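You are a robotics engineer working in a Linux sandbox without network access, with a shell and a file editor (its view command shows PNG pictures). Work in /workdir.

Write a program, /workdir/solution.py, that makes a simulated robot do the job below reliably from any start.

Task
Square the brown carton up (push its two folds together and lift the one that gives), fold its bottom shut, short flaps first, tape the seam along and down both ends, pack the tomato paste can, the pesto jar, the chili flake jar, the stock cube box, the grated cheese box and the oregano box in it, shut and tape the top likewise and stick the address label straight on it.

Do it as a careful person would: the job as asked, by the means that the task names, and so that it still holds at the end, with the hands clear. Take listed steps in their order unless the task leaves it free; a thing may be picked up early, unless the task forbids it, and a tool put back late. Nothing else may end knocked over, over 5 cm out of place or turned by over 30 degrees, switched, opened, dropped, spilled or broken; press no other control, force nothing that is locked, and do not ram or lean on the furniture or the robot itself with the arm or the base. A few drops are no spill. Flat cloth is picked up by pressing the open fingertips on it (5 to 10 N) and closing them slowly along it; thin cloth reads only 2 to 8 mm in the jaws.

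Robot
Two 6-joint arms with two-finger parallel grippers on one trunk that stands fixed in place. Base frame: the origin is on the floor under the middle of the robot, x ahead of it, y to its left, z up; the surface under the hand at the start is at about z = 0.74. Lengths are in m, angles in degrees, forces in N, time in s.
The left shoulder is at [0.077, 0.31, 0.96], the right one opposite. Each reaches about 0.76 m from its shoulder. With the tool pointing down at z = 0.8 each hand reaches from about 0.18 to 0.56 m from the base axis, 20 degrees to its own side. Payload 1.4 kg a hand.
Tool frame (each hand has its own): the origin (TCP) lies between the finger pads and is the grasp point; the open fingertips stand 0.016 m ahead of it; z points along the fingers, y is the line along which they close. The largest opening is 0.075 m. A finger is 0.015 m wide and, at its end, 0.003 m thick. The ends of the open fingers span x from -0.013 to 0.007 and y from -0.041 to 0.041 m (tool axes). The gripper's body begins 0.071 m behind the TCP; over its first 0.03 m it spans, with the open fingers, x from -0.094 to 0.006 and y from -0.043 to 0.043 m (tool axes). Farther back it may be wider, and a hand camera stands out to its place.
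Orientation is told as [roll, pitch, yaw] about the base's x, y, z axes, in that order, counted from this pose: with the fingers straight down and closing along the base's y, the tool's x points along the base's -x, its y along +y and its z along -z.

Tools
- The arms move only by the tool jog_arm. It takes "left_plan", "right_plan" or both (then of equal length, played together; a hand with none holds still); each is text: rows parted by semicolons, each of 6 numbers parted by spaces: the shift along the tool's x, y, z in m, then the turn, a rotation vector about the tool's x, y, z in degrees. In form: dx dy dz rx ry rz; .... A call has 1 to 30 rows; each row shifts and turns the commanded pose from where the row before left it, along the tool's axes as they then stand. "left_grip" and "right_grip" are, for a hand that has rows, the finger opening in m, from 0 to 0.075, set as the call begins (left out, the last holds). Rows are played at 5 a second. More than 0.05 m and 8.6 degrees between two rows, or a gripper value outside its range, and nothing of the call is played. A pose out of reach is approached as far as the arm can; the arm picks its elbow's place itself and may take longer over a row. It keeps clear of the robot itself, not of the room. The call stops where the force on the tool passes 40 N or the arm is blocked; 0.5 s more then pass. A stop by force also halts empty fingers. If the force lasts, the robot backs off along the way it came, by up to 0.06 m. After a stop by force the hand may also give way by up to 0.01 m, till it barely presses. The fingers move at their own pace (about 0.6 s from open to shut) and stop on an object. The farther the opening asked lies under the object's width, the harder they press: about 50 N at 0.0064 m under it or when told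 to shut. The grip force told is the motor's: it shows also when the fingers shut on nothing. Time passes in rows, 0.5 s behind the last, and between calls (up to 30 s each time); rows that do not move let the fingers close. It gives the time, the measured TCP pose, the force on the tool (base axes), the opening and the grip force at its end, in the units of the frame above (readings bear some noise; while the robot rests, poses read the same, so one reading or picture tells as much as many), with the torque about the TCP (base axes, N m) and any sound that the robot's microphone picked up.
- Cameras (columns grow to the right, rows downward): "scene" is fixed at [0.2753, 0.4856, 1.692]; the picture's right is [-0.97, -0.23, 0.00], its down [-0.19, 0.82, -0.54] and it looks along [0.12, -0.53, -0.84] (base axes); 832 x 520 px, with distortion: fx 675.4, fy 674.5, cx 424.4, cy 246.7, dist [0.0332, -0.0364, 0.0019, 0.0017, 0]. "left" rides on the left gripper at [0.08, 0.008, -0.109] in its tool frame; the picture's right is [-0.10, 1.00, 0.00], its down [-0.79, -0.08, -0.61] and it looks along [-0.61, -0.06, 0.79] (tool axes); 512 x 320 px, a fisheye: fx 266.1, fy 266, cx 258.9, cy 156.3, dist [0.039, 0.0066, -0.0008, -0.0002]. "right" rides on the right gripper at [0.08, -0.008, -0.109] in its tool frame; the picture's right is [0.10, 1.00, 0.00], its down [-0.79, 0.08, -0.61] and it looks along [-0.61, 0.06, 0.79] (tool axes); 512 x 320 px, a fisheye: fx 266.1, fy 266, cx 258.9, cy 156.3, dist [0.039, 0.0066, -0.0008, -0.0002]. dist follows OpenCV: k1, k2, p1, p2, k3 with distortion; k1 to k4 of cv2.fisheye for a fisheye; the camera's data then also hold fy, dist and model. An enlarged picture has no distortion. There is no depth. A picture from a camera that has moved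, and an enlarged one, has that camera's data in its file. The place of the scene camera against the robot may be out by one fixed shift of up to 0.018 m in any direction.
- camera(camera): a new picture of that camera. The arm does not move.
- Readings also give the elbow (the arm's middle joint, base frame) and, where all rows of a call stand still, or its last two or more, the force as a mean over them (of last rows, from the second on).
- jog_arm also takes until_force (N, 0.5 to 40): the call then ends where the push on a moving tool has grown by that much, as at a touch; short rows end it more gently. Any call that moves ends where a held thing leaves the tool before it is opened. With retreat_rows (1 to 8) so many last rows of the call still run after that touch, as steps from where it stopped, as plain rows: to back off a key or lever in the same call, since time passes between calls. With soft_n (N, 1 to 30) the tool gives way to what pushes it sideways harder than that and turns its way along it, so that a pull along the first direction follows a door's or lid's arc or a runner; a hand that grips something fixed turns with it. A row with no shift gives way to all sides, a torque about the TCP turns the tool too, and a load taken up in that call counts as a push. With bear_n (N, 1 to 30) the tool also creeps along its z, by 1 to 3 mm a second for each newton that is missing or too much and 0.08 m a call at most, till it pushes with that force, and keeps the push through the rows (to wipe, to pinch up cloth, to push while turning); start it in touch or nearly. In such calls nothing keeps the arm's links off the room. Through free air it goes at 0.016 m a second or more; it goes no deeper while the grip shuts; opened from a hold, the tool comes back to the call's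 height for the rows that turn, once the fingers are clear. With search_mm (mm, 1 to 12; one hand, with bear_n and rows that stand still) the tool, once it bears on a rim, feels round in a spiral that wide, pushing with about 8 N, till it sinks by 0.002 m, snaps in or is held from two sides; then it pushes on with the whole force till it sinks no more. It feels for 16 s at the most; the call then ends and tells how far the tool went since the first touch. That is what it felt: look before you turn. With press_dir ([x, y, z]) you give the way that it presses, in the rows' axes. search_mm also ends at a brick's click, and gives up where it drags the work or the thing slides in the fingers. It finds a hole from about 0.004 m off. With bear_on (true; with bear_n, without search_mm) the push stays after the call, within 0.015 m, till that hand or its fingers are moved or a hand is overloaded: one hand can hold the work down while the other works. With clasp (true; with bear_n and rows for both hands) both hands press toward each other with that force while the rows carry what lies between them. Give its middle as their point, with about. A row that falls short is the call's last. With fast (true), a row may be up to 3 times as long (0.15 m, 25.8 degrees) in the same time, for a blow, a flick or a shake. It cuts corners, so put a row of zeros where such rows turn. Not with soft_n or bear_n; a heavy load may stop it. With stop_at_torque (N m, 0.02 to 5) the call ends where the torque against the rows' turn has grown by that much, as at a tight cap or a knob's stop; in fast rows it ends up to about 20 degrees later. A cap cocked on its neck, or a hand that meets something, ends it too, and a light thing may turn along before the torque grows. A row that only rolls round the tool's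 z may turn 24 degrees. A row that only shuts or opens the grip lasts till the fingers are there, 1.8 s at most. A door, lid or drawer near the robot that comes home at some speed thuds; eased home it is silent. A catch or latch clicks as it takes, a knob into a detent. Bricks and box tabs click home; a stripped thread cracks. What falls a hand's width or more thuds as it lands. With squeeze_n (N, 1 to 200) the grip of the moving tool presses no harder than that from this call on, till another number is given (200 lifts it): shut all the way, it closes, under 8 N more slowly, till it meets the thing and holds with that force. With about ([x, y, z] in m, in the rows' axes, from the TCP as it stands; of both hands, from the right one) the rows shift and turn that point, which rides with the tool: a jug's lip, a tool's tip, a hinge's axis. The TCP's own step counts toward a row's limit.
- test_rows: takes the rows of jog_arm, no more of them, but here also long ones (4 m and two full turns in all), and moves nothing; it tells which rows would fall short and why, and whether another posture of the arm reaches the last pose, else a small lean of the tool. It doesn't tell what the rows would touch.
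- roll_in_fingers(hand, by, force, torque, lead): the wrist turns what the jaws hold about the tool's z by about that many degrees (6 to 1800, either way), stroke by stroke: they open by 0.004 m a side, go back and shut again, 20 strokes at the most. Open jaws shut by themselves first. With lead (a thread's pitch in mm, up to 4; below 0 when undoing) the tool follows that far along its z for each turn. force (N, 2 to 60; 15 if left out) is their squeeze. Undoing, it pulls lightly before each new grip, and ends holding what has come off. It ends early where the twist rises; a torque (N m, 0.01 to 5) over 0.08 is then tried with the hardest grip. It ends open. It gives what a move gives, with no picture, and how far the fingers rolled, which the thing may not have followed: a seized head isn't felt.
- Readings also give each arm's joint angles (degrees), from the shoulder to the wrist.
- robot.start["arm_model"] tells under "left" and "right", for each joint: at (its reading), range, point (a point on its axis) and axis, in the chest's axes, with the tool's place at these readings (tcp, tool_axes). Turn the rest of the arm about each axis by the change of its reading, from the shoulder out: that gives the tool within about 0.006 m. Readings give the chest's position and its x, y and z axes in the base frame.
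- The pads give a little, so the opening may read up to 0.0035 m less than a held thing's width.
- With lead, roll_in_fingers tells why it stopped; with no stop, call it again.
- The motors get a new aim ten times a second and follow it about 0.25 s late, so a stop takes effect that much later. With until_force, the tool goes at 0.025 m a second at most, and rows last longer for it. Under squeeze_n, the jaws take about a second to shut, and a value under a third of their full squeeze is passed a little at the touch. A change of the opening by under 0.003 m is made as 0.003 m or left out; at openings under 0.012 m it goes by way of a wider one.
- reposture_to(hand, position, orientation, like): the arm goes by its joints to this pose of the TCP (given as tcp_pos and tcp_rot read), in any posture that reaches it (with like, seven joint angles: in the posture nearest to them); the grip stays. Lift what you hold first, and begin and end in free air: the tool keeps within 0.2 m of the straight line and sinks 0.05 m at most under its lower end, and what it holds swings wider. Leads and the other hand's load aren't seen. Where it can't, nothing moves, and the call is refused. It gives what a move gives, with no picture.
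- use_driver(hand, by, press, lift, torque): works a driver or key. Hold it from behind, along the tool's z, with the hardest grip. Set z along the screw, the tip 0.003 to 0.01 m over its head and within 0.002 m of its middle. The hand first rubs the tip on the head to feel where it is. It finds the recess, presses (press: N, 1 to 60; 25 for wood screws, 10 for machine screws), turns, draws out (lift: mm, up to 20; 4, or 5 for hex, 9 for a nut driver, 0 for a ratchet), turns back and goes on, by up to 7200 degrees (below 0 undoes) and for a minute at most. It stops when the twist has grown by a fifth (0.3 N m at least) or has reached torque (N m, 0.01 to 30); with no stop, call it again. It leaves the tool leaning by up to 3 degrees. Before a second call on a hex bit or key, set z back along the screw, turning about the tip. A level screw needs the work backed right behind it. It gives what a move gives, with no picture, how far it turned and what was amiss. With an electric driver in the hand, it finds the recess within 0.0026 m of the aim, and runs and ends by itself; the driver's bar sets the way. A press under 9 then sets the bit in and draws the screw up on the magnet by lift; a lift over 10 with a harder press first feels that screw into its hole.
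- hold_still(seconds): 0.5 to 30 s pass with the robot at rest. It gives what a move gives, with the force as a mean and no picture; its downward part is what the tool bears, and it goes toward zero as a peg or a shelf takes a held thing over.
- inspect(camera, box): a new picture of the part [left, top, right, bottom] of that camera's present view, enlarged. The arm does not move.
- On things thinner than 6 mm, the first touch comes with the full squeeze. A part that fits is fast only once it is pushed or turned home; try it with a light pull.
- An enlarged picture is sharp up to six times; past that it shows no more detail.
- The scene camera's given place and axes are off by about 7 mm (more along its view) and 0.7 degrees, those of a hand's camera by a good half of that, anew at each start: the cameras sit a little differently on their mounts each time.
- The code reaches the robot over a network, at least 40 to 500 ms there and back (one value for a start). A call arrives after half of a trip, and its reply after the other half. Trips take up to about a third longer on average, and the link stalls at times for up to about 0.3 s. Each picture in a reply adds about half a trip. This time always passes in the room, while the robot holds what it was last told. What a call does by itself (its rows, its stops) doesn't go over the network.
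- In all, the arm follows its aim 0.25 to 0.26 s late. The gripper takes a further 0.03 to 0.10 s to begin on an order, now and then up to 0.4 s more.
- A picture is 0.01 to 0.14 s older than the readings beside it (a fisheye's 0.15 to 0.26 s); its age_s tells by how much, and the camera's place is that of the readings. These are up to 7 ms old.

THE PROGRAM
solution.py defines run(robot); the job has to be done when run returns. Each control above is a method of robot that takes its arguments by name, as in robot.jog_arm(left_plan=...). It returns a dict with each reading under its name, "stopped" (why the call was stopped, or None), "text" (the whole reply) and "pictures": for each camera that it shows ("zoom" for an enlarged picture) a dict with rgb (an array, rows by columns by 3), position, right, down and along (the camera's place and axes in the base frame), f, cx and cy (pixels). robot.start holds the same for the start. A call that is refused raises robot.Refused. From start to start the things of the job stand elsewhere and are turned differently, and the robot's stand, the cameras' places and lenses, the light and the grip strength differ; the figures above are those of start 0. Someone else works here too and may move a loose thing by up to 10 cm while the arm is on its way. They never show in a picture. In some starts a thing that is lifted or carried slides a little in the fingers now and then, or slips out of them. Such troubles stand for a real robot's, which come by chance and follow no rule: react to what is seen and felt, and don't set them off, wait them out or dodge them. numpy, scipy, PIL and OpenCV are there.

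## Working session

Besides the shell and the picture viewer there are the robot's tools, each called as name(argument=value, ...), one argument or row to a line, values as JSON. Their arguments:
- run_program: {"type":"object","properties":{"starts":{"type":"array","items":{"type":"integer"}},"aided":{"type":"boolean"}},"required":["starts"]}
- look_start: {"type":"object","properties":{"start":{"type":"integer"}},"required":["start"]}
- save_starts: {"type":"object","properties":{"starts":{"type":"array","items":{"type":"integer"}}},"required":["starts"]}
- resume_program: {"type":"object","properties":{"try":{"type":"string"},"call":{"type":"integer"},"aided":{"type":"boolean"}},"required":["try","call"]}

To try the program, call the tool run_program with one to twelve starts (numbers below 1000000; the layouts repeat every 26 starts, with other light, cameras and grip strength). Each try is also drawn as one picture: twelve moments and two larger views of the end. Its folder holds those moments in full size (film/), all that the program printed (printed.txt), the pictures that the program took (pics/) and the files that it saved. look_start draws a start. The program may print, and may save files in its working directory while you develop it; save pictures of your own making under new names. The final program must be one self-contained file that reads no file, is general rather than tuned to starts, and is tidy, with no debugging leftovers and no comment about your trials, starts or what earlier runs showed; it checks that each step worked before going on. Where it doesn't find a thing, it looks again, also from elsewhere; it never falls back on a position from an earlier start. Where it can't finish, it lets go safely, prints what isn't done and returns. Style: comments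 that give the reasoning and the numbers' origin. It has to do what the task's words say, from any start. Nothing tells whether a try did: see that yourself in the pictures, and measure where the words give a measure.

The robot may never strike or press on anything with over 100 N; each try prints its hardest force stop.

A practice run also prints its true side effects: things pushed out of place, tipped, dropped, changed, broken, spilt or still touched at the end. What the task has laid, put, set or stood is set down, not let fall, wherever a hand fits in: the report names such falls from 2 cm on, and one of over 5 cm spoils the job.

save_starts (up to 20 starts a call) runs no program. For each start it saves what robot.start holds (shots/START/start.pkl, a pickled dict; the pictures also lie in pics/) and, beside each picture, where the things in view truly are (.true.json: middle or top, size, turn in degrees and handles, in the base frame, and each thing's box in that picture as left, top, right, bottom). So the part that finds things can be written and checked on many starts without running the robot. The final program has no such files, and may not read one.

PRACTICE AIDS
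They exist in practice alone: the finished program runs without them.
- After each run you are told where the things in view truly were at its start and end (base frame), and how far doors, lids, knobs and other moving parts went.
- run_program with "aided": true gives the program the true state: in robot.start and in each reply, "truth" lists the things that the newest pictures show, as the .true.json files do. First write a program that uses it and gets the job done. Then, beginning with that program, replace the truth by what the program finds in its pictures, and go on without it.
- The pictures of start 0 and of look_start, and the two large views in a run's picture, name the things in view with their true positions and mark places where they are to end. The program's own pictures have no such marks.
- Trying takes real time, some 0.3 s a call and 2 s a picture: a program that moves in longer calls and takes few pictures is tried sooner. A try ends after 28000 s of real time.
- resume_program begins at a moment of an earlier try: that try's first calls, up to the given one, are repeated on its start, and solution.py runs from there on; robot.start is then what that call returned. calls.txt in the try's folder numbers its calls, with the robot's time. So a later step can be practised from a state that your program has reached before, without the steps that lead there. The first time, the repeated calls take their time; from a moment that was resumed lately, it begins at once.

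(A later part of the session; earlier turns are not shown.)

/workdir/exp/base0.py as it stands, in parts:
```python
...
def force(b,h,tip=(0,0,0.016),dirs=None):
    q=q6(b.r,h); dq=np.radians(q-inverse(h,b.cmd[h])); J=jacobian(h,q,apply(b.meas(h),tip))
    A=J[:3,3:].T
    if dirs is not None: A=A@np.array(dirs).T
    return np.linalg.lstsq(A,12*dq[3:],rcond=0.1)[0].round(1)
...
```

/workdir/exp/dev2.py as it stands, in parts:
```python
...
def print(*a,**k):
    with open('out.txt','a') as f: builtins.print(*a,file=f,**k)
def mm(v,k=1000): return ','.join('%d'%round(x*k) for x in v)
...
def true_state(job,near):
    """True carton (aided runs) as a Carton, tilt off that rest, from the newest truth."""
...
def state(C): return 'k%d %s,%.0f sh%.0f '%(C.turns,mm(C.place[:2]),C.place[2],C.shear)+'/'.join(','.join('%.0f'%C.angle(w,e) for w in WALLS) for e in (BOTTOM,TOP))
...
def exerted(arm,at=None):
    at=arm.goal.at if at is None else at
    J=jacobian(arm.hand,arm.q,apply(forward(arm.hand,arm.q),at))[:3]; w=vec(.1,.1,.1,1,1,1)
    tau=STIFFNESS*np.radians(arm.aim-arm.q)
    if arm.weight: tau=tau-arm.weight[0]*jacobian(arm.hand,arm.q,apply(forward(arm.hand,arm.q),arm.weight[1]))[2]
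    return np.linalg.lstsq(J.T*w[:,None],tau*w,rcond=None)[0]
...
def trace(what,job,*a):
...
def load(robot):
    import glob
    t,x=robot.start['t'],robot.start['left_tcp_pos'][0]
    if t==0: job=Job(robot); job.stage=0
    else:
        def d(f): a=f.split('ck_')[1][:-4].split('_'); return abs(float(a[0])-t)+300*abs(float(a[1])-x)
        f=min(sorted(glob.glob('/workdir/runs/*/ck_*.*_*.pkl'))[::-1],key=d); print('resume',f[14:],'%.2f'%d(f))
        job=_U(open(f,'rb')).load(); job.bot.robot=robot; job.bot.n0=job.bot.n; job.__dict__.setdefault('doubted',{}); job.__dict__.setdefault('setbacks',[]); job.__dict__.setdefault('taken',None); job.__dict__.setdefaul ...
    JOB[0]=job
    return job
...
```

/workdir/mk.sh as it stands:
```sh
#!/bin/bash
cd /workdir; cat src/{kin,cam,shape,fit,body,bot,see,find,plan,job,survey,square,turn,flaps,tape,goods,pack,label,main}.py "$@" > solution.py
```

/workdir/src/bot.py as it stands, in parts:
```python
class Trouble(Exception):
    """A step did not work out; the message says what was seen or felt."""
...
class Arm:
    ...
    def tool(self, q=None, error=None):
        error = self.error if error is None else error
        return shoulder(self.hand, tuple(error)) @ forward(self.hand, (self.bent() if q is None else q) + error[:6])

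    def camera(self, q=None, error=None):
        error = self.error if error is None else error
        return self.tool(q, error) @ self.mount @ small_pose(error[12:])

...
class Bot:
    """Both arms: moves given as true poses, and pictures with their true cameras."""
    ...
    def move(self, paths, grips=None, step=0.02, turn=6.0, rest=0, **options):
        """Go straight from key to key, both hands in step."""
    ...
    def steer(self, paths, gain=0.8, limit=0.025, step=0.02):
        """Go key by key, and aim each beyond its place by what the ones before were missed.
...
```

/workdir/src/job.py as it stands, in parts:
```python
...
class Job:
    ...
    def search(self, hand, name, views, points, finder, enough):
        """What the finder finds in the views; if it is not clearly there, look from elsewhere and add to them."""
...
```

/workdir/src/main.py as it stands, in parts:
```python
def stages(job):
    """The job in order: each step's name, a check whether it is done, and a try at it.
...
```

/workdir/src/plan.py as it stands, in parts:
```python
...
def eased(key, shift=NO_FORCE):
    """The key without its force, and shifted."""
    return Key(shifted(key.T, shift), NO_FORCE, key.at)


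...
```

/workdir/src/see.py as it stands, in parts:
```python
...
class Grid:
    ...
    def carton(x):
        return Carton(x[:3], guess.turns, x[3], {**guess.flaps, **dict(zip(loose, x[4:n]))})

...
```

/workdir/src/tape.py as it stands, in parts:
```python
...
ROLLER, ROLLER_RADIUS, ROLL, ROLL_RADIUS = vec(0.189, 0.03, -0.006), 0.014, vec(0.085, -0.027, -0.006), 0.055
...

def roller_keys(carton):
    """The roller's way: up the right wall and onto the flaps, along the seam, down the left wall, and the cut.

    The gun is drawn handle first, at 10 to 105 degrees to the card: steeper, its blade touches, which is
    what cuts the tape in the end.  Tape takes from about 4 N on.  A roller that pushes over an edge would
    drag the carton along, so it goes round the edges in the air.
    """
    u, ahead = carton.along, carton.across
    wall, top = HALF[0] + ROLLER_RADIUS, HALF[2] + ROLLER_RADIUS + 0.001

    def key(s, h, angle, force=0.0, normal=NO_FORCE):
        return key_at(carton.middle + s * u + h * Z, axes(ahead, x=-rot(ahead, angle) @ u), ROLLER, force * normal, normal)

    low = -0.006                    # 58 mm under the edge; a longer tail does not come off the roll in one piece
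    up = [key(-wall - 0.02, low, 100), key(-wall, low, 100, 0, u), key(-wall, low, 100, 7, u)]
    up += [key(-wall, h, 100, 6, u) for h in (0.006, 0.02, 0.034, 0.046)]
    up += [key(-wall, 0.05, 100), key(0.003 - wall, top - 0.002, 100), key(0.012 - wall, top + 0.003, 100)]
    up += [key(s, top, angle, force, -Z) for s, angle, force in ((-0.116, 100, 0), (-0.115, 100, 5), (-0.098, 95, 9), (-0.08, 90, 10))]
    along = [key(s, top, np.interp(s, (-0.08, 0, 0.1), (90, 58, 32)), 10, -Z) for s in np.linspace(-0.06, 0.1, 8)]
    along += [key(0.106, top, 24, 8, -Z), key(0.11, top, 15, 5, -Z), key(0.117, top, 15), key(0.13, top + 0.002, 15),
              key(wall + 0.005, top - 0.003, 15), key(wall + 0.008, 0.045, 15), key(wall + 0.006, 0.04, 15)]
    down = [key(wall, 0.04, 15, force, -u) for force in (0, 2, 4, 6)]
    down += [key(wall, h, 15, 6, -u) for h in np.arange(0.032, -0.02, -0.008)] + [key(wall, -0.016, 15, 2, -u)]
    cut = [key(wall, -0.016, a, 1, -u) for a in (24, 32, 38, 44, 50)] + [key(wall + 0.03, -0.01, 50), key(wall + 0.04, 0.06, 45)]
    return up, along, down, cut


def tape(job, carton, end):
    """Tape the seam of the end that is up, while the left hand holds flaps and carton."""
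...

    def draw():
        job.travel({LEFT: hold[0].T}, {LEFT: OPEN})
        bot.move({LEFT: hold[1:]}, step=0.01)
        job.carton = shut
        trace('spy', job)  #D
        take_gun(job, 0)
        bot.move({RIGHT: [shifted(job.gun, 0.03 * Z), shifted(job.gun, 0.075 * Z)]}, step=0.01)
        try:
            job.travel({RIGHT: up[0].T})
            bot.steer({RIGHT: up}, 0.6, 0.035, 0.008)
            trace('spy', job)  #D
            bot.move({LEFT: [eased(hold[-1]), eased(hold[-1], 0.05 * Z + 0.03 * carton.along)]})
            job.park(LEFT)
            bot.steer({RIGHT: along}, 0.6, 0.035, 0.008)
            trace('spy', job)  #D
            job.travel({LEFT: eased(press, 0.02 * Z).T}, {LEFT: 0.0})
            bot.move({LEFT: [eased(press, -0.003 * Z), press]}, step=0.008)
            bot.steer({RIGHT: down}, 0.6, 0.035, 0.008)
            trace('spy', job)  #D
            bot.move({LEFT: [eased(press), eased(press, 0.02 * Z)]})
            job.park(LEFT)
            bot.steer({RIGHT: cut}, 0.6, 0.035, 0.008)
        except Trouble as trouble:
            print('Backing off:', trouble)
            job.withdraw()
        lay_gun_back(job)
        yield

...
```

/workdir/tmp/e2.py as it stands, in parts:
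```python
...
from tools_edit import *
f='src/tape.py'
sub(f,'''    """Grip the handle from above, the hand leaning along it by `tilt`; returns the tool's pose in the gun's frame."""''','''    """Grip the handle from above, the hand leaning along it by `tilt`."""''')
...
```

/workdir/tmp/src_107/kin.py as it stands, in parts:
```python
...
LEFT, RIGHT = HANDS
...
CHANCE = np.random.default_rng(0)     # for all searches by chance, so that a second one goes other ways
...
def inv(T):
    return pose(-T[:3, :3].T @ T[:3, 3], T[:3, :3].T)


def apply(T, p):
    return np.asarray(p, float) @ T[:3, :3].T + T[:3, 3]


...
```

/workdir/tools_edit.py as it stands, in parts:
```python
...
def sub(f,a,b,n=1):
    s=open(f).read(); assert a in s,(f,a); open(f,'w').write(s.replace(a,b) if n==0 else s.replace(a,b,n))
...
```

```bash
cd /workdir && cut -c1-170 runs/110_start100/out.txt | head -50
```

```text
resume 109_start100/ck_377.80_0.3710.pkl 1.03
[tape 70]162 tape (0.495,-0.113,36.7) 0.95
    0 l 475,-86,932 F0,-1,-11 R2,-2,11 k1 491,-115,36 sh88 89 t0
    6 l 474,-86,928 F3,-5,-22 R-5,5,22 k1 491,-115,36 sh88 90 t0
165   spy k1 491,-115,36 sh88 90,90,90,90/0,-0,0,-0 t0 -6,7,0 6,-6,2
    0 r 429,-548,898 F0,-1,-4 R-3,2,1 k1 491,-115,36 sh88 90 t0
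    6 r 428,-528,875 F0,0,-3 R4,-2,1 k1 492,-115,36 sh88 90 t0
    12 r 454,-513,852 F0,0,-3 R6,-4,1 k1 492,-115,36 sh88 90 t0
    18 r 486,-517,832 F1,0,-3 R-2,2,0 k1 492,-115,36 sh88 90 t0
    24 r 486,-517,832 F1,0,-4 R-2,1,0 k1 492,-115,36 sh88 90 t0
[glance 72 70 d-1,1]    0 r 486,-518,803 F1,1,-4 R5,-2,0 k1 492,-115,36 sh88 90 t0
    0 r 484,-514,776 F1,0,-3 R0,0,1 k1 492,-115,36 sh88 90 t0
    0 r 483,-515,756 F1,0,-4 R1,0,0 k1 492,-115,36 sh88 90 t0
    0 r 482,-515,757 F1,1,-4 R0,0,3 k1 492,-115,36 sh88 90 t0
    0 r 486,-515,803 F0,-1,1 R7,-3,-4 k1 492,-115,36 sh88 90 t0
    6 r 486,-515,831 F0,0,-2 R7,-4,-6 k1 492,-115,36 sh88 90 t0
    0 r 462,-489,1029 F2,1,-4 R5,-4,-1 k1 492,-115,36 sh88 90 t0
    6 r 555,-451,1048 F1,0,-1 R6,-4,-2 k1 492,-115,36 sh88 90 t0
    12 r 618,-386,1083 F-3,-1,2 R4,-1,-2 k1 492,-115,36 sh88 90 t0
    18 r 648,-310,1134 F-2,-1,0 R-1,0,-3 k1 492,-115,36 sh88 90 t0
    24 r 648,-274,1053 F-11,-7,1 R1,0,-5 k1 492,-115,36 sh88 90 t0
    0 r 595,-238,872 F-2,-3,2 R2,0,-5 k1 492,-115,36 sh88 90 t0
    0 r 582,-226,869 F-3,-2,2 R3,-1,-3 k1 492,-115,36 sh88 90 t0
    0 r 577,-228,869 F-4,6,0 R5,-6,-7 k1 492,-115,36 sh88 90 t0
    0 r 578,-227,879 F-5,4,2 R6,-6,-5 k1 492,-115,36 sh88 90 t0
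    0 r 578,-227,893 F-4,4,2 R3,-4,-6 k1 492,-115,36 sh88 90 t0
    0 r 577,-227,909 F-3,6,1 R1,-5,-7 k1 492,-115,36 sh88 90 t0
    0 r 579,-226,921 F-3,5,1 R3,-5,-7 k1 492,-115,36 sh88 90 t0
    0 r 585,-227,931 F0,1,-1 R-6,1,-5 k1 492,-115,36 sh88 90 t0
    0 r 576,-221,941 F0,1,-1 R0,-1,-6 k1 492,-115,36 sh88 90 t0
    0 r 570,-214,948 F2,2,-2 R2,0,-4 k1 492,-115,36 sh88 90 t0
    0 r 566,-206,947 F3,4,-4 R2,-1,-2 k1 492,-115,36 sh88 90 t0
    0 r 565,-204,947 F0,0,-6 R2,-2,4 k1 492,-115,36 sh88 90 t0
    0 r 561,-194,948 F-2,-1,-8 R3,-2,7 k1 492,-115,36 sh88 90 t0
    0 r 546,-179,950 F0,1,-10 R4,-2,6 k1 492,-115,36 sh88 90 t0
196   spy k1 492,-115,36 sh88 90,90,90,90/0,0,0,-0 t0 -5,7,-1 15,-7,7
    0 l 468,-76,959 F-1,1,2 R-3,2,-2 k1 492,-115,36 sh88 89 t0
    6 l 463,-68,977 F-1,1,2 R0,0,-1 k1 492,-115,36 sh88 89 t0
    0 l 497,170,1026 F0,0,0 R4,-1,1 k1 492,-115,36 sh88 89 t0
    6 l 401,357,1043 F-1,0,2 R0,0,0 k1 492,-115,36 sh88 89 t0
    12 l 307,424,1046 F0,0,0 R3,0,2 k1 492,-115,36 sh88 89 t0
    0 r 544,-167,952 F1,1,-12 R2,-1,8 k1 491,-116,36 sh88 53 t0
    0 r 527,-150,952 F-1,1,-10 R2,0,7 k1 491,-116,36 sh88 53 t0
    6 r 522,-145,953 F-1,1,-10 R1,-2,5 k1 491,-116,36 sh88 53 t0
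    0 r 509,-132,953 F-4,0,-8 R0,-2,4 k1 491,-116,36 sh88 53 t0
    6 r 503,-127,954 F-1,1,-10 R-1,-1,5 k1 491,-116,36 sh88 53 t0
    0 r 490,-111,954 F-3,1,-9 R2,-1,7 k1 491,-116,36 sh88 53 t0
    6 r 488,-109,954 F-2,1,-10 R-1,-2,7 k1 491,-116,36 sh88 53 t0
    0 r 474,-90,954 F-4,1,-9 R-1,-4,6 k1 491,-116,36 sh88 53 t0
    0 r 459,-70,954 F-3,1,-10 R1,-1,6 k1 491,-116,36 sh88 53 t0
```

```bash
cd /workdir && cat > exp/t3.py <<'E'
@guarded
def run(robot):
    job=load(robot); S=stages(job)
    c=Bot.call
    def stop(self,name,**k):
        if self.n>188: raise KeyError('enough')
        r=c(self,name,**k)
        if self.n>=166:
            a=self.arms[RIGHT]; T=a.tool(); g=self.now.get('red tape gun'); C=job.carton
            s=[str(r[x])[:50] for x in r if 'sound' in x or 'heard' in x]
            loc=lambda p:mm([(p-C.middle)@v for v in (C.along,C.across,Z)])
            print(self.n,'roller',loc(apply(T,ROLLER)),'ang %.0f'%math.degrees(math.atan2(-T[2,0],-T[:3,0]@C.along)),'F',mm(exerted(a),1),'gun in tool',g and mm(apply(inv(T),g['centre'])),g and g.get('turn'),s,'gap %.1f'%(1000*a.gap))
            if self.n in (175,178): self.robot.camera(camera='scene'); self.robot.camera(camera='right')
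        return r
    Bot.call=stop
    CHANCE.bit_generator.state=np.random.default_rng(0).bit_generator.state
    S[6][2]()
E
./mk.sh exp/dev2.py exp/t3.py
```

```text
(no output)
```

resume_program(
  try="109_start100",
  call=158,
  aided=true,
)

```text
start 100: the program ran to its end; ended at 447 s after 35 calls; force stops 0; side effects: parcel gun is still touched; picture: runs/111_start100/film.png
truly, at the start (base frame, m): brown carton middle [0.527, 0.022, 0.742], turned -102.0 degrees; tomato paste can middle [0.45, 0.368, 0.78], turned -95.0 degrees; brown carton inside top [0.483, 0.031, 0.828], turned -102.0 degrees; pesto jar middle [0.548, 0.369, 0.782], turned -90.0 degrees; chili flake jar middle [0.646, 0.37, 0.784], turned -85.0 degrees; stock cube box middle [0.451, 0.268, 0.764], turned -91.0 degrees; grated cheese box middle [0.549, 0.269, 0.778], turned -86.0 degrees; oregano box middle [0.647, 0.27, 0.774], turned -92.0 degrees; address label middle [0.624, -0.358, 0.815], turned -74.0 degrees; brown carton back bottom flap middle [0.399, -0.124, 0.752], turned to 0.0 degrees (shut 90.0, open 0.0); brown carton right bottom flap middle [0.395, -0.159, 0.745], turned to -0.0 degrees (shut 90.0, open 0.0); brown carton front bottom flap middle [0.435, 0.042, 0.742], turned to 0.0 degrees (shut 90.0, open 0.0); brown carton left bottom flap middle [0.447, 0.075, 0.749], turned to 0.0 degrees (shut 90.0, open 0.0); brown carton back wall middle [0.491, -0.144, 0.752], turned to 178.0 degrees (shut 90.0, open 0.0); brown carton left wall middle [0.535, 0.056, 0.749], turned to 2.0 degrees (shut 90.0, open 0.0); brown carton back top flap middle [0.582, -0.164, 0.752], turned to 0.0 degrees (shut 90.0, open 0.0)
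truly, at the end (base frame, m): brown carton middle [0.42, -0.164, 0.876], turned -54.0 degrees; tomato paste can middle [0.45, 0.368, 0.78], turned -95.0 degrees; brown carton inside top [0.489, -0.113, 0.921], turned -54.0 degrees; pesto jar middle [0.548, 0.369, 0.782], turned -90.0 degrees; chili flake jar middle [0.646, 0.37, 0.784], turned -85.0 degrees; stock cube box middle [0.451, 0.268, 0.764], turned -91.0 degrees; grated cheese box middle [0.549, 0.269, 0.778], turned -86.0 degrees; oregano box middle [0.647, 0.27, 0.774], turned -92.0 degrees; address label middle [0.624, -0.358, 0.815], turned -74.0 degrees; red tape gun middle [0.55, -0.185, 1.088], turned -52.0 degrees; brown carton right bottom flap middle [0.539, -0.178, 0.923], turned to 90.1 degrees (shut 90.0, open 0.0); brown carton back bottom flap middle [0.529, -0.092, 0.927], turned to 90.3 degrees (shut 90.0, open 0.0); brown carton front bottom flap middle [0.454, -0.139, 0.927], turned to 90.3 degrees (shut 90.0, open 0.0); brown carton left bottom flap middle [0.444, -0.053, 0.923], turned to 90.1 degrees (shut 90.0, open 0.0); brown carton right wall middle [0.564, -0.214, 0.876], turned to 87.7 degrees (shut 90.0, open 0.0); brown carton back wall middle [0.563, -0.067, 0.876], turned to 92.3 degrees (shut 90.0, open 0.0)
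truly, parts that move: brown carton back bottom flap turns from 90 (shut) to 0 (open) degrees: 0 at the start, 0 to 90.3 on the way, 90.3 at the end; brown carton right bottom flap turns from 90 (shut) to 0 (open) degrees: -0 at the start, -0 to 90.1 on the way, 90.1 at the end; brown carton front bottom flap turns from 90 (shut) to 0 (open) degrees: 0 at the start, 0 to 90.3 on the way, 90.3 at the end; brown carton left bottom flap turns from 90 (shut) to 0 (open) degrees: 0 at the start, 0 to 90.2 on the way, 90.1 at the end; brown carton back wall turns from 90 (shut) to 0 (open) degrees: 178 at the start, 92.2 to 178 on the way, 92.3 at the end; brown carton left wall turns from 90 (shut) to 0 (open) degrees: 2 at the start, 2 to 87.8 on the way, 87.7 at the end; brown carton back top flap turns from 90 (shut) to 0 (open) degrees: 0 at the start, 0 to 0 on the way, 0 at the end; brown carton right wall turns from 90 (shut) to 0 (open) degrees: 87.8 at the start, 87.7 to 87.8 on the way, 87.7 at the end
```

```bash
cd /workdir && cut -c1-170 runs/111_start100/out.txt | head -50; ls runs/111_start100/pics | tail -5
```

```text
resume 109_start100/ck_377.80_0.3710.pkl 1.03
[tape 69]162 tape (0.495,-0.113,36.7) 0.95
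166 roller -192,-104,-22 ang 180 F 1,0,-3 gun in tool 50,-21,70 None [] gap 60.4
[glance 72 73 d-1,1]167 roller -189,-106,-58 ang -180 F -4,-6,41 gun in tool 48,-17,34 None [] gap 60.4
168 roller -187,-107,-83 ang -180 F -4,-5,36 gun in tool 47,-16,8 None [] gap 60.4
169 roller -190,-106,-104 ang -180 F -3,-4,27 gun in tool 49,-18,-13 None [] gap 60.4
170 roller -191,-107,-99 ang 180 F 1,0,-3 gun in tool 52,-17,-7 None [] gap 21.7
171 roller -196,-102,1 ang 180 F 12,16,-120 gun in tool 52,-21,15 None [] gap 21.7
172 roller -163,-1,45 ang 87 F -12,-85,-102 gun in tool 109,-41,0 None [] gap 21.7
173 roller -161,2,-1 ang 99 F 2,3,-2 gun in tool 49,-16,-7 None [] gap 21.7
174 roller -138,-1,-5 ang 100 F -7,-9,6 gun in tool 50,-20,-6 None [] gap 21.7
175 roller -134,-4,-6 ang 101 F 5,5,-5 gun in tool 47,-21,-8 None [] gap 21.7
176 roller -141,-1,5 ang 99 F 3,14,-7 gun in tool 55,-18,-10 None [] gap 21.7
177 roller -141,-1,24 ang 99 F 8,18,-11 gun in tool 57,-19,-10 None ['rip'] gap 21.7
178 roller -141,2,40 ang 99 F 7,17,-10 gun in tool 55,-18,-11 None [] gap 21.7
179 roller -140,1,51 ang 99 F 5,15,-8 gun in tool 54,-19,-10 None [] gap 21.7
180 roller -149,5,54 ang 98 F -1,9,-3 gun in tool 53,-13,-9 None [] gap 21.7
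181 roller -136,3,72 ang 99 F 7,8,-9 gun in tool 54,-18,-8 None [] gap 21.7
182 roller -123,0,76 ang 99 F 1,1,-2 gun in tool 53,-18,-7 None [] gap 21.7
183 roller -114,-2,67 ang 100 F -5,-6,5 gun in tool 50,-17,-7 None [] gap 21.7
184 roller -113,-2,64 ang 100 F -1,-1,2 gun in tool 47,-16,-8 None ['rip'] gap 21.7
185 roller -102,-5,72 ang 94 F -3,0,0 gun in tool 56,-20,-3 None [] gap 21.7
186 roller -83,-2,74 ang 88 F -3,1,-5 gun in tool 57,-18,-3 None ['rip'] gap 21.7
187 roller -84,2,69 ang 89 F -2,-1,-8 gun in tool 51,-16,-9 None [] gap 21.7
188 roller -83,2,69 ang 89 F -2,-1,-8 gun in tool 51,-17,-9 None [] gap 21.7
189 roller -68,0,76 ang 81 F 3,7,-13 gun in tool 58,-16,-3 None ['rip'] gap 21.7
FAILED KeyError('enough') stop:3081 < play:770 < _play1:3059 < follow:806 < move:825 < steer:834 < draw:2312
217_right.png
221_scene.json
221_scene.png
222_right.json
222_right.png
```

```bash
cd /workdir && cat > exp/t3.py <<'E'
@guarded
def run(robot):
    job=load(robot); S=stages(job)
    c=Bot.play
    def stop(self,aims,*a,**k):
        if self.n>189: raise KeyError('enough')
        r=c(self,aims,*a,**k)
        if self.n>=172 and RIGHT in aims:
            a=self.arms[RIGHT]; T=a.tool(); g=self.now.get('red tape gun'); C=true_state(job,job.carton); C=C[0] if C else job.carton; r=self.reply
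            s=[str(r[x])[:50] for x in r if 'sound' in x or 'heard' in x]
            d=lambda p:[p@v for v in (C.along,C.across,Z)]
            print(self.n,'roller',mm(d(apply(T,ROLLER)-C.middle)),'ang %.0f'%math.degrees(math.atan2(-T[2,0],-T[:3,0]@C.along)),'axis',mm(d(T[:3,2]),57.3),'F',mm(d(exerted(a)),1),'gun in tool',g and mm(apply(inv(T),g['centre'])),s,state(C)[-24:])
        return r
    Bot.play=stop
    CHANCE.bit_generator.state=np.random.default_rng(0).bit_generator.state
    S[6][2]()
E
./mk.sh exp/dev2.py exp/t3.py
```

```text
(no output)
```

resume_program(
  try="109_start100",
  call=162,
  aided=true,
)

```text
start 100: the program ran to its end; ended at 390 s after 2 calls; force stops 0; side effects: none; picture: runs/112_start100/film.png
truly, at the start (base frame, m): brown carton middle [0.527, 0.022, 0.742], turned -102.0 degrees; tomato paste can middle [0.45, 0.368, 0.78], turned -95.0 degrees; brown carton inside top [0.483, 0.031, 0.828], turned -102.0 degrees; pesto jar middle [0.548, 0.369, 0.782], turned -90.0 degrees; chili flake jar middle [0.646, 0.37, 0.784], turned -85.0 degrees; stock cube box middle [0.451, 0.268, 0.764], turned -91.0 degrees; grated cheese box middle [0.549, 0.269, 0.778], turned -86.0 degrees; oregano box middle [0.647, 0.27, 0.774], turned -92.0 degrees; address label middle [0.624, -0.358, 0.815], turned -74.0 degrees; brown carton back bottom flap middle [0.399, -0.124, 0.752], turned to 0.0 degrees (shut 90.0, open 0.0); brown carton right bottom flap middle [0.395, -0.159, 0.745], turned to -0.0 degrees (shut 90.0, open 0.0); brown carton front bottom flap middle [0.435, 0.042, 0.742], turned to 0.0 degrees (shut 90.0, open 0.0); brown carton left bottom flap middle [0.447, 0.075, 0.749], turned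 to 0.0 degrees (shut 90.0, open 0.0); brown carton back wall middle [0.491, -0.144, 0.752], turned to 178.0 degrees (shut 90.0, open 0.0); brown carton left wall middle [0.535, 0.056, 0.749], turned to 2.0 degrees (shut 90.0, open 0.0); brown carton back top flap middle [0.582, -0.164, 0.752], turned to 0.0 degrees (shut 90.0, open 0.0)
truly, at the end (base frame, m): brown carton middle [0.419, -0.164, 0.876], turned -54.0 degrees; tomato paste can middle [0.45, 0.368, 0.78], turned -95.0 degrees; brown carton inside top [0.489, -0.113, 0.921], turned -54.0 degrees; pesto jar middle [0.548, 0.369, 0.782], turned -90.0 degrees; chili flake jar middle [0.646, 0.37, 0.784], turned -85.0 degrees; stock cube box middle [0.451, 0.268, 0.764], turned -91.0 degrees; grated cheese box middle [0.549, 0.269, 0.778], turned -86.0 degrees; oregano box middle [0.647, 0.27, 0.774], turned -92.0 degrees; address label middle [0.624, -0.358, 0.815], turned -74.0 degrees; brown carton left bottom flap middle [0.443, -0.053, 0.924], turned to 88.9 degrees (shut 90.0, open 0.0); brown carton left wall middle [0.419, -0.017, 0.876], turned to 87.8 degrees (shut 90.0, open 0.0); brown carton front bottom flap middle [0.447, -0.144, 0.953], turned to 53.2 degrees (shut 90.0, open 0.0); brown carton back bottom flap middle [0.535, -0.087, 0.953], turned to 53.1 degrees (shut 90.0, open 0.0); packing board middle [0.468, -0.464, 0.744], turned -94.0 degrees; red tape gun middle [0.467, -0.465, 0.778], turned 86.0 degrees; red napkin middle [0.719, -0.559, 0.758], its own corners [[0.714, -0.644, 0.741], [0.632, -0.525, 0.741], [0.662, -0.513, 0.741], [0.818, -0.526, 0.741]], 29% lying open
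truly, parts that move: brown carton back bottom flap turns from 90 (shut) to 0 (open) degrees: 0 at the start, 0 to 53.1 on the way, 53.1 at the end; brown carton right bottom flap turns from 90 (shut) to 0 (open) degrees: -0 at the start, -0 to 89.1 on the way, 89.1 at the end; brown carton front bottom flap turns from 90 (shut) to 0 (open) degrees: 0 at the start, 0 to 53.2 on the way, 53.2 at the end; brown carton left bottom flap turns from 90 (shut) to 0 (open) degrees: 0 at the start, 0 to 88.9 on the way, 88.9 at the end; brown carton back wall turns from 90 (shut) to 0 (open) degrees: 178 at the start, 178 to 178 on the way, 178 at the end; brown carton left wall turns from 90 (shut) to 0 (open) degrees: 2 at the start, 2 to 87.8 on the way, 87.8 at the end; brown carton back top flap turns from 90 (shut) to 0 (open) degrees: 0 at the start, 0 to 0 on the way, 0 at the end; brown carton right wall turns from 90 (shut) to 0 (open) degrees: 87.8 at the start, 87.8 to 87.8 on the way, 87.8 at the end
```

```bash
cd /workdir && cut -c1-170 runs/112_start100/out.txt | head -50
```

```text
resume 096_start52/ck_381.30_0.3723.pkl 5.85
   ! 179 right hand out of reach, approached as far as the arm can row 5 (row 5: the arm can't take that pose from this posture; short by 0.033 m and 7.0 degrees)
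FAILED Trouble('right hand out of reach, approached as far as the arm can') play:776 < _play1:3059 < stop:3082 < follow:806 < travel:861 < travel:1423 < look:1466
```

resume_program(
  try="109_start100",
  call=158,
  aided=true,
)

```text
start 100: the program ran to its end; ended at 448 s after 32 calls; force stops 0; side effects: parcel gun is still touched; picture: runs/113_start100/film.png
truly, at the start (base frame, m): brown carton middle [0.527, 0.022, 0.742], turned -102.0 degrees; tomato paste can middle [0.45, 0.368, 0.78], turned -95.0 degrees; brown carton inside top [0.483, 0.031, 0.828], turned -102.0 degrees; pesto jar middle [0.548, 0.369, 0.782], turned -90.0 degrees; chili flake jar middle [0.646, 0.37, 0.784], turned -85.0 degrees; stock cube box middle [0.451, 0.268, 0.764], turned -91.0 degrees; grated cheese box middle [0.549, 0.269, 0.778], turned -86.0 degrees; oregano box middle [0.647, 0.27, 0.774], turned -92.0 degrees; address label middle [0.624, -0.358, 0.815], turned -74.0 degrees; brown carton back bottom flap middle [0.399, -0.124, 0.752], turned to 0.0 degrees (shut 90.0, open 0.0); brown carton right bottom flap middle [0.395, -0.159, 0.745], turned to -0.0 degrees (shut 90.0, open 0.0); brown carton front bottom flap middle [0.435, 0.042, 0.742], turned to 0.0 degrees (shut 90.0, open 0.0); brown carton left bottom flap middle [0.447, 0.075, 0.749], turned to 0.0 degrees (shut 90.0, open 0.0); brown carton back wall middle [0.491, -0.144, 0.752], turned to 178.0 degrees (shut 90.0, open 0.0); brown carton left wall middle [0.535, 0.056, 0.749], turned to 2.0 degrees (shut 90.0, open 0.0); brown carton back top flap middle [0.582, -0.164, 0.752], turned to 0.0 degrees (shut 90.0, open 0.0)
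truly, at the end (base frame, m): brown carton middle [0.417, -0.166, 0.876], turned -54.0 degrees; tomato paste can middle [0.45, 0.368, 0.78], turned -95.0 degrees; brown carton inside top [0.487, -0.115, 0.921], turned -54.0 degrees; pesto jar middle [0.548, 0.369, 0.782], turned -90.0 degrees; chili flake jar middle [0.646, 0.37, 0.784], turned -85.0 degrees; stock cube box middle [0.451, 0.268, 0.764], turned -91.0 degrees; grated cheese box middle [0.549, 0.269, 0.778], turned -86.0 degrees; oregano box middle [0.647, 0.27, 0.774], turned -92.0 degrees; address label middle [0.624, -0.358, 0.815], turned -74.0 degrees; red tape gun middle [0.52, -0.143, 1.091], turned -40.0 degrees; brown carton front bottom flap middle [0.445, -0.145, 0.953], turned to 53.4 degrees (shut 90.0, open 0.0); brown carton back bottom flap middle [0.526, -0.094, 0.927], turned to 90.3 degrees (shut 90.0, open 0.0); brown carton right bottom flap middle [0.537, -0.18, 0.923], turned to 90.1 degrees (shut 90.0, open 0.0); brown carton left bottom flap middle [0.441, -0.055, 0.923], turned to 90.2 degrees (shut 90.0, open 0.0); brown carton back wall middle [0.561, -0.068, 0.876], turned to 92.2 degrees (shut 90.0, open 0.0); brown carton right wall middle [0.561, -0.215, 0.876], turned to 87.8 degrees (shut 90.0, open 0.0)
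truly, parts that move: brown carton back bottom flap turns from 90 (shut) to 0 (open) degrees: 0 at the start, 0 to 90.3 on the way, 90.3 at the end; brown carton right bottom flap turns from 90 (shut) to 0 (open) degrees: -0 at the start, -0 to 90.2 on the way, 90.1 at the end; brown carton front bottom flap turns from 90 (shut) to 0 (open) degrees: 0 at the start, 0 to 90.3 on the way, 53.4 at the end; brown carton left bottom flap turns from 90 (shut) to 0 (open) degrees: 0 at the start, 0 to 90.2 on the way, 90.2 at the end; brown carton back wall turns from 90 (shut) to 0 (open) degrees: 178 at the start, 92.2 to 178 on the way, 92.2 at the end; brown carton left wall turns from 90 (shut) to 0 (open) degrees: 2 at the start, 2 to 87.8 on the way, 87.7 at the end; brown carton back top flap turns from 90 (shut) to 0 (open) degrees: 0 at the start, 0 to 0 on the way, 0 at the end; brown carton right wall turns from 90 (shut) to 0 (open) degrees: 87.8 at the start, 87.7 to 87.8 on the way, 87.8 at the end
```

```bash
cd /workdir && cut -c1-170 runs/113_start100/out.txt | head -50
```

```text
resume 109_start100/ck_377.80_0.3710.pkl 1.03
[tape 70]162 tape (0.495,-0.113,36.7) 0.95
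[glance 72 71 d-1,1]172 roller -159,7,-1 ang 100 axis 0,57,0 F 0,1,0 gun in tool 51,-16,-2 [] h88 90,90,90,90/0,0,0,-0
173 roller -159,7,-2 ang 100 axis 0,57,0 F 1,2,-2 gun in tool 50,-16,-3 [] h88 90,90,90,90/0,0,0,-0
174 roller -141,7,-7 ang 100 axis 0,57,0 F 1,2,-2 gun in tool 50,-17,-4 [] h88 90,90,90,90/0,0,0,-0
175 roller -139,5,-5 ang 100 axis 1,57,0 F 7,2,-2 gun in tool 51,-19,-5 [] h88 90,90,90,90/0,0,0,-0
176 roller -140,4,1 ang 100 axis 1,57,-1 F 6,1,1 gun in tool 51,-18,-5 [] h88 90,90,90,90/0,0,0,-0
177 roller -140,4,17 ang 100 axis 1,57,-1 F 6,2,0 gun in tool 50,-18,-5 [] h88 90,90,90,90/0,0,0,-0
178 roller -139,6,36 ang 100 axis 1,57,-1 F 7,3,-1 gun in tool 51,-18,-5 [] h88 90,90,90,90/0,0,0,-0
179 roller -140,6,45 ang 100 axis 1,57,-1 F 6,2,0 gun in tool 51,-18,-5 [] h88 90,90,90,90/0,0,0,-0
180 roller -144,9,52 ang 99 axis 0,57,0 F 0,0,0 gun in tool 50,-17,-3 [] h88 90,90,90,90/0,0,0,-0
181 roller -135,8,66 ang 99 axis 0,57,0 F 0,-1,1 gun in tool 49,-16,-4 [] h88 90,90,90,90/0,0,0,-0
182 roller -125,7,72 ang 99 axis 0,57,0 F 0,-1,0 gun in tool 50,-16,-3 [] h88 90,90,90,90/0,0,0,-0
183 roller -114,5,68 ang 100 axis 0,57,0 F 0,0,0 gun in tool 49,-16,-3 [] h88 90,90,90,90/0,0,0,-0
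184 roller -114,5,68 ang 100 axis 0,57,0 F 0,0,-5 gun in tool 51,-16,-4 [] h88 90,90,90,90/0,0,0,-0
185 roller -104,5,70 ang 94 axis 0,57,0 F 1,4,-12 gun in tool 53,-16,-3 [] h88 90,90,90,90/0,0,0,-0
186 roller -83,7,71 ang 89 axis -1,57,1 F 1,1,-11 gun in tool 53,-17,-4 [] h88 90,90,90,90/0,0,0,-0
189 roller -76,11,73 ang 80 axis -1,57,1 F 1,0,-10 gun in tool 54,-17,-4 [] h88 88,90,90,90/0,0,0,-0
190 roller -39,10,74 ang 71 axis 0,57,1 F 1,-1,-9 gun in tool 55,-16,-4 [] h88 53,90,90,90/0,0,0,-0
FAILED KeyError('enough') stop:3081 < follow:806 < move:825 < steer:834 < draw:2312 < perform:1369 < expect:1532
```

```bash
cd /workdir && sed -n 1,201p src/bot.py; python3 -c "
import pickle
d=pickle.load(open('/workdir/shots/0/start.pkl','rb')); print(list(d))"; grep -rhn "sound" exp/*.py | head -5
```

```text
class Trouble(Exception):
    """A step did not work out; the message says what was seen or felt."""


STIFFNESS = vec(400, 400, 400, 12, 12, 12)      # N m per rad, command against reading
FLEX = vec(0, 0.05, 0.03, 0.5, 0.5, 0.3)        # degrees per N m, reading against the true joint
GIVE = np.degrees(1 / STIFFNESS) + FLEX
# What calibration may find: six joint offsets (degrees); shift (m) and turn (degrees) of the whole arm,
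# counted at the fingertips in a middle posture, where the readings are best; the same of the camera
# on the hand.  Means and spreads come from pictures of things whose places were known.
ERROR_MEAN = vec(0, 0.15, -0.2, 0.5, 0, 0, 0.002, 0.0014, 0.0044, 0, -0.4, 0, 0.0005, -0.002, 0.0015, -0.3, 0, 0)
ERROR_SPREAD = vec(0.5, 0.6, 0.6, 2.7, 1.5, 2.2, 0.002, 0.002, 0.0012, 0.3, 0.4, 0.1, 0.003, 0.003, 0.004, 0.35, 0.25, 0.25)
JOINT_STEP = vec(2.5, 2.5, 2.5, 4, 4, 8)        # degrees that move the hand by about 15 mm
NO_FORCE = NO_SHIFT = np.zeros(3)


def small_pose(x):
    return pose(x[:3], from_rotvec(x[3:6]))


def read_pose(reply, hand):
    return pose(reply[hand + '_tcp_pos'], rpy_to_axes(reply[hand + '_tcp_rot']))


@functools.lru_cache(16)
def shoulder(hand, error):
    middle = pose((0.42, 0.28 * SIDE[hand], 0.88), DOWN)
    return pose(middle[:3, 3]) @ small_pose(error[6:12]) @ pose(-forward(hand, inverse(hand, middle) + error[:6])[:3, 3])


class Key:
    """A true tool pose, with the force the tool is to exert there at the point `at` (tool frame).

    Along `firm`, the normal of a surface that does not yield, that surface sets the place.
    """

    def __init__(self, T, force=NO_FORCE, at=TIP, firm=NO_FORCE):
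        self.T, self.force, self.at, self.firm = T, np.asarray(force, float), np.asarray(at, float), firm

    def towards(self, other, s):
        """The way to another key, on which the point `at` goes straight."""
        R = blend(self.T, other.T, s)[:3, :3]
        point = (1 - s) * apply(self.T, other.at) + s * apply(other.T, other.at)
        return Key(pose(point - R @ other.at, R), self.force + s * (other.force - self.force), other.at)


class Arm:
    """Turns motor readings into true poses and wished poses into motor commands."""

    def __init__(self, hand, start):
        self.hand, self.error = hand, ERROR_MEAN.copy()
        self.lens = View(start['pictures'][hand])
        self.lens.hide(carried(hand_balls(OPEN), read_pose(start, hand)))
        self.mount = inv(read_pose(start, hand)) @ self.lens.T
        self.q = self.aim = inverse(hand, read_pose(start, hand))
        self.gap = self.grip = OPEN
        self.load, self.weight = None, None     # what it holds: balls, and (newtons, place), tool frame
        self.goal = Key(self.tool())

    def bent(self):
        """The readings plus what the links yield to their weight and to the load the motors hold."""
        return self.q + FLEX * (weight_torques(self.hand, self.q) + STIFFNESS * np.radians(self.q - self.aim))

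    def tool(self, q=None, error=None):
        error = self.error if error is None else error
        return shoulder(self.hand, tuple(error)) @ forward(self.hand, (self.bent() if q is None else q) + error[:6])

    def camera(self, q=None, error=None):
        error = self.error if error is None else error
        return self.tool(q, error) @ self.mount @ small_pose(error[12:])

    def command(self, key):
        """Motor angles for a key: the soft joints are aimed beyond it by what the forces bend them."""
        q = inverse(self.hand, inv(shoulder(self.hand, tuple(self.error))) @ key.T)
        torque = jacobian(self.hand, q, apply(key.T, key.at))[:3].T @ key.force if key.force.any() else np.zeros(6)
        if self.weight:
            torque += self.weight[0] * jacobian(self.hand, q, apply(key.T, self.weight[1]))[2]
        return q - self.error[:6] - FLEX * weight_torques(self.hand, q) + GIVE * torque

    def margin(self, key):
        """Degrees left to the arm's limits; each 2 mm left to the robot's body count as one."""
        q = self.command(key if isinstance(key, Key) else Key(key))
        margin = joint_margin(q)
        if margin < 0:
            return margin
        frames, T = link_frames(self.hand, q)
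        return min(margin, 500 * body_room(np.vstack([link_balls(self.hand, frames), carried(hand_balls(0.04), T)])) + 1)

    def trimmed(self, key, trim):
        """The key shifted by as much of the trim as the arm has room for."""
        options = [Key(shifted(key.T, share * trim), key.force, key.at) for share in (1, 0.75, 0.5, 0.25, 0)]
        return next((option for option in options if self.margin(option) > 0.8), options[-1])

    def miss(self, key=None):
        """Where the tool's point is, counted from where the key wants it."""
        key = key or self.goal
        return apply(self.tool(), key.at) - apply(key.T, key.at)

    def holds(self, width):
        """Whether the fingers stand on something that wide; the pads give by up to 3.5 mm."""
        return -0.005 < self.gap - width < 0.003

    def balls(self, T=None, gap=None):
        return arm_balls(self.hand, self.goal.T if T is None else T, self.gap if gap is None else gap, self.load)


class Bot:
    """Both arms: moves given as true poses, and pictures with their true cameras."""

    def __init__(self, robot):
        self.robot, self.reply = robot, robot.start
        self.arms = {h: Arm(h, robot.start) for h in HANDS}
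        self.gains = {camera: white_balance(View(picture)) for camera, picture in robot.start['pictures'].items()}

    def call(self, name, **arguments):
        reply = getattr(self.robot, name)(**arguments)
        if 'left_tcp_pos' in reply:
            self.reply = reply
            for hand, arm in self.arms.items():
                arm.q, arm.gap = inverse(hand, read_pose(reply, hand)), reply[hand + '_finger_gap']
        return reply

    def picture(self, camera):
        view = View(self.call('camera', camera=camera)['pictures'][camera], self.gains[camera])
        view.hand = camera if camera in HANDS else None
        if view.hand:
            view.q = self.arms[camera].bent()
            view.T = self.arms[camera].camera()
        view.hide(np.vstack([arm.balls(arm.tool()) for arm in self.arms.values()]))
        return view

    def play(self, aims, grips=None, **options):
        """Send motor angles, one set a row; raises Trouble if the arms are stopped."""
        for hand, grip in (grips or {}).items():
            self.arms[hand].grip = grip
            options[hand + '_grip'] = grip
        for first in range(0, max(map(len, aims.values())), 30):
            for hand, rows in aims.items():
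                poses = [forward(hand, q) for q in [self.arms[hand].aim] + rows[first:first + 30]]
                steps = [inv(a) @ b for a, b in zip(poses, poses[1:])]
                options[hand + '_plan'] = ';'.join('%.6f %.6f %.6f %.4f %.4f %.4f' % (*D[:3, 3], *rotvec(D[:3, :3]))
                                                   for D in steps)
            reply = self.call('jog_arm', **options)
            stopped = reply['stopped'] or next((name for name in reply if 'out of reach' in name), None)
            for hand, rows in aims.items():
                self.arms[hand].aim = rows[first:first + 30][-1]
            if stopped:
                self.regain(*aims)
                raise Trouble(stopped)

    def regain(self, *hands):
        """After a stop the robot's command is no longer known; set it anew to where the arm stands."""
        for hand in hands:
            arm, reading = self.arms[hand], self.reply
            arm.aim = arm.q
            try:
                self.call('reposture_to', hand=hand, position=reading[hand + '_tcp_pos'],
                          orientation=reading[hand + '_tcp_rot'], like=reading[hand + '_joint angles'])
            except self.robot.Refused:
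                pass
            arm.goal = Key(arm.tool())

    def follow(self, aims, grips=None, step=0.045, turn=8.0, rest=0, **options):
        """Go through motor angles by the joints, in as many rows as step (m) and turn (degrees) ask."""
        count = max(map(len, aims.values()))
        ways = {h: [self.arms[h].aim] + q + [q[-1]] * (count - len(q)) for h, q in aims.items()}
        rows = {h: [] for h in ways}
        for i in range(count):
            n = 1
            while True:
                parts = {h: np.linspace(w[i], w[i + 1], n + 1) for h, w in ways.items()}
                worst = max(stride(forward(h, a), forward(h, b), step, turn)
                            for h, p in parts.items() for a, b in zip(p, p[1:]))
                if worst <= 1:
                    break
                n = max(n + 1, int(n * worst))
            for h in rows:
                rows[h] += list(parts[h][1:])
        self.play({h: r + r[-1:] * rest for h, r in rows.items()}, grips, **options)

    def move(self, paths, grips=None, step=0.02, turn=6.0, rest=0, **options):
        """Go straight from key to key, both hands in step."""
        count = max(map(len, paths.values()))
        keys = {h: [self.arms[h].goal] + [k if isinstance(k, Key) else Key(k) for k in p + p[-1:] * (count - len(p))]
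                for h, p in paths.items()}
        aims = {h: [] for h in keys}
        for i in range(count):
            n = math.ceil(max(max(stride(k[i].T, k[i + 1].T, step, turn),
                                  np.linalg.norm(k[i + 1].force - k[i].force) / 4, 1) for k in keys.values()) - 1e-6)
            for h, k in keys.items():
                for j in range(n):
                    key = k[i].towards(k[i + 1], (j + 1) / n)
                    if self.arms[h].margin(key) < 0.2:
                        raise Trouble('the %s hand cannot reach %s' % (h, np.round(key.T[:3, 3], 2)))
                    aims[h].append(self.arms[h].command(key))
        for h, k in keys.items():
            self.arms[h].goal = k[-1]
        self.follow(aims, grips, rest=rest, **options)

['stopped', 'text', 't', 'left_tcp_pos', 'left_tcp_rot', 'left_wrist_force', 'left_moment', 'left_finger_gap', 'left_finger_force', 'left_joint angles', 'left_elbow', 'right_tcp_pos', 'right_tcp_rot', 'right_wrist_force', 'right_moment', 'right_finger_gap', 'right_finger_force', 'right_joint angles', 'right_elbow', 'chest position', 'chest axes', 'pictures', 'arm_model']
138:    print(b.n,'roller',mm(apply(M,ROLLER)),'alpha %.0f'%math.degrees(math.atan2(-x[2],np.cross(Z,M[:3,2])@-x)),'push',np.round(gforce(b),1),'F',b.r['right_wrist_force'],[ (k,v) for k,v in b.r.items() if 'sound' in k or 'heard' in k])
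16:        elif 'sound' in a or 'heard' in a: print('<%s>'%str(r[a])[:30],end='')
16:        elif ('sound' in a or 'heard' in a) and 'rip' not in str(r[a]): print('<%d %s>'%(self.n,str(r[a])[:24]),end='')
10:            s=[str(r[x])[:50] for x in r if 'sound' in x or 'heard' in x]
```

```bash
cd /workdir && python3 - <<'E'
from tools_edit import *
sub('src/bot.py',"""        self.gains = {""","""        self.rips = 0                           # how often tape has been heard to come off the roll
        self.gains = {""")
sub('src/bot.py',"""        reply = getattr(self.robot, name)(**arguments)
""","""        reply = getattr(self.robot, name)(**arguments)
        self.rips += bool(re.search(r'\\brip\\b', reply.get('text', '')))
""")
sub('src/tape.py',"def roller_keys(carton):","def roller_keys(carton, press=6):")
sub('src/tape.py',"""    up = [key(-wall - 0.02, low, 100), key(-wall, low, 100, 0, u), key(-wall, low, 100, 7, u)]
    up += [key(-wall, h, 100, 6, u) for h in (0.006, 0.02, 0.034, 0.046)]
""","""    up = [key(-wall - 0.02, low, 100), key(-wall, low, 100, 0, u), key(-wall, low, 100, press + 1, u)]
    up += [key(-wall, h, 100, press, u) for h in (0.006, 0.02, 0.034, 0.046)]
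""")
sub('src/tape.py',"""    def draw():
""","""    def take_hold():
        \"\"\"The joints' friction may eat up the push on the wall: go over it harder till tape is heard to unroll.\"\"\"
        rips = bot.rips
        for press in (6, 9, 12):
            bot.steer({RIGHT: roller_keys(carton, press)[0]}, 0.6, 0.035, 0.008)
            trace('note', job, 'rips', press, bot.rips - rips)  #D
            if bot.rips > rips:
                return
            bot.move({RIGHT: [eased(up[-1]), eased(up[-1], 0.012 * Z), eased(up[8], 0.014 * (Z - carton.along)), up[0]]}, step=0.01)
        raise Trouble('the tape does not take hold')

    def draw():
""")
sub('src/tape.py',"""            bot.steer({RIGHT: up}, 0.6, 0.035, 0.008)
""","""            take_hold()
""")
sub('exp/dev2.py',"job.bot.n0=job.bot.n;","job.bot.n0=job.bot.n; job.bot.__dict__.setdefault('rips',0);")
E
sed -n 1,25p src/kin.py
cat > exp/t3.py <<'E'
@guarded
def run(robot):
    job=load(robot); S=stages(job); robot.hold_still(seconds=0.5+time.time()%3)
    c=Bot.play
    def stop(self,aims,*a,**k):
        r=c(self,aims,*a,**k)
        if self.n>=174 and RIGHT in aims:
            a=self.arms[RIGHT]; T=a.tool(); C=true_state(job,job.carton); C=C[0] if C else job.carton; r=self.reply
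            s=[x+':'+str(r[x])[:50] for x in r if 'sound' in x or 'heard' in x]
            d=lambda p:[p@v for v in (C.along,C.across,Z)]
            p=d(apply(T,ROLLER)-C.middle)
            if a.goal.force.any() or s: print(self.n,'roller',mm(p),'F',mm(d(exerted(a)),1),'R',mm(d(np.array(r['right_wrist_force'])),1),*s,state(C)[3:23])
            if p[0]>-0.05: raise KeyError('enough')
        return r
    Bot.play=stop
    CHANCE.bit_generator.state=np.random.default_rng(0).bit_generator.state
    S[6][2]()
E
```

```text
import functools
import itertools
import math
import numpy as np
import cv2
from scipy.spatial.transform import Rotation
from scipy.optimize import least_squares, minimize
from scipy.spatial.distance import cdist

X, Y, Z = np.eye(3)
DOWN = np.diag([-1.0, 1.0, -1.0])      # tool axes with the fingers straight down
HANDS = ('left', 'right')
LEFT, RIGHT = HANDS
SIDE = {LEFT: 1.0, RIGHT: -1.0}
OTHER = {LEFT: RIGHT, RIGHT: LEFT}
CHANCE = np.random.default_rng(0)     # for all searches by chance, so that a second one goes other ways
ORIENTATIONS = Rotation.random(16000, random_state=0).as_matrix()


def vec(*a):
    return np.array(a, float)


def first(items):
    return items[0]
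```

```bash
cd /workdir && python3 - <<'E'
from tools_edit import *
s=open('src/tape.py').read()
s=s.replace("def roller_keys(carton, press=6)","def roller_keys(carton, push=6)").replace("100, press + 1, u","100, push + 1, u").replace("100, press, u)","100, push, u)").replace("for press in (6, 9, 12)","for push in (6, 9, 12)").replace("roller_keys(carton, press)[0]","roller_keys(carton, push)[0]").replace("'rips', press,","'rips', push,")
open('src/tape.py','w').write(s)
sub('src/kin.py',"import math\n","import math\nimport re\n")
E
./mk.sh exp/dev2.py exp/t3.py && python3 -c "import ast;ast.parse(open('/workdir/solution.py').read())"
```

```text
(no output)
```

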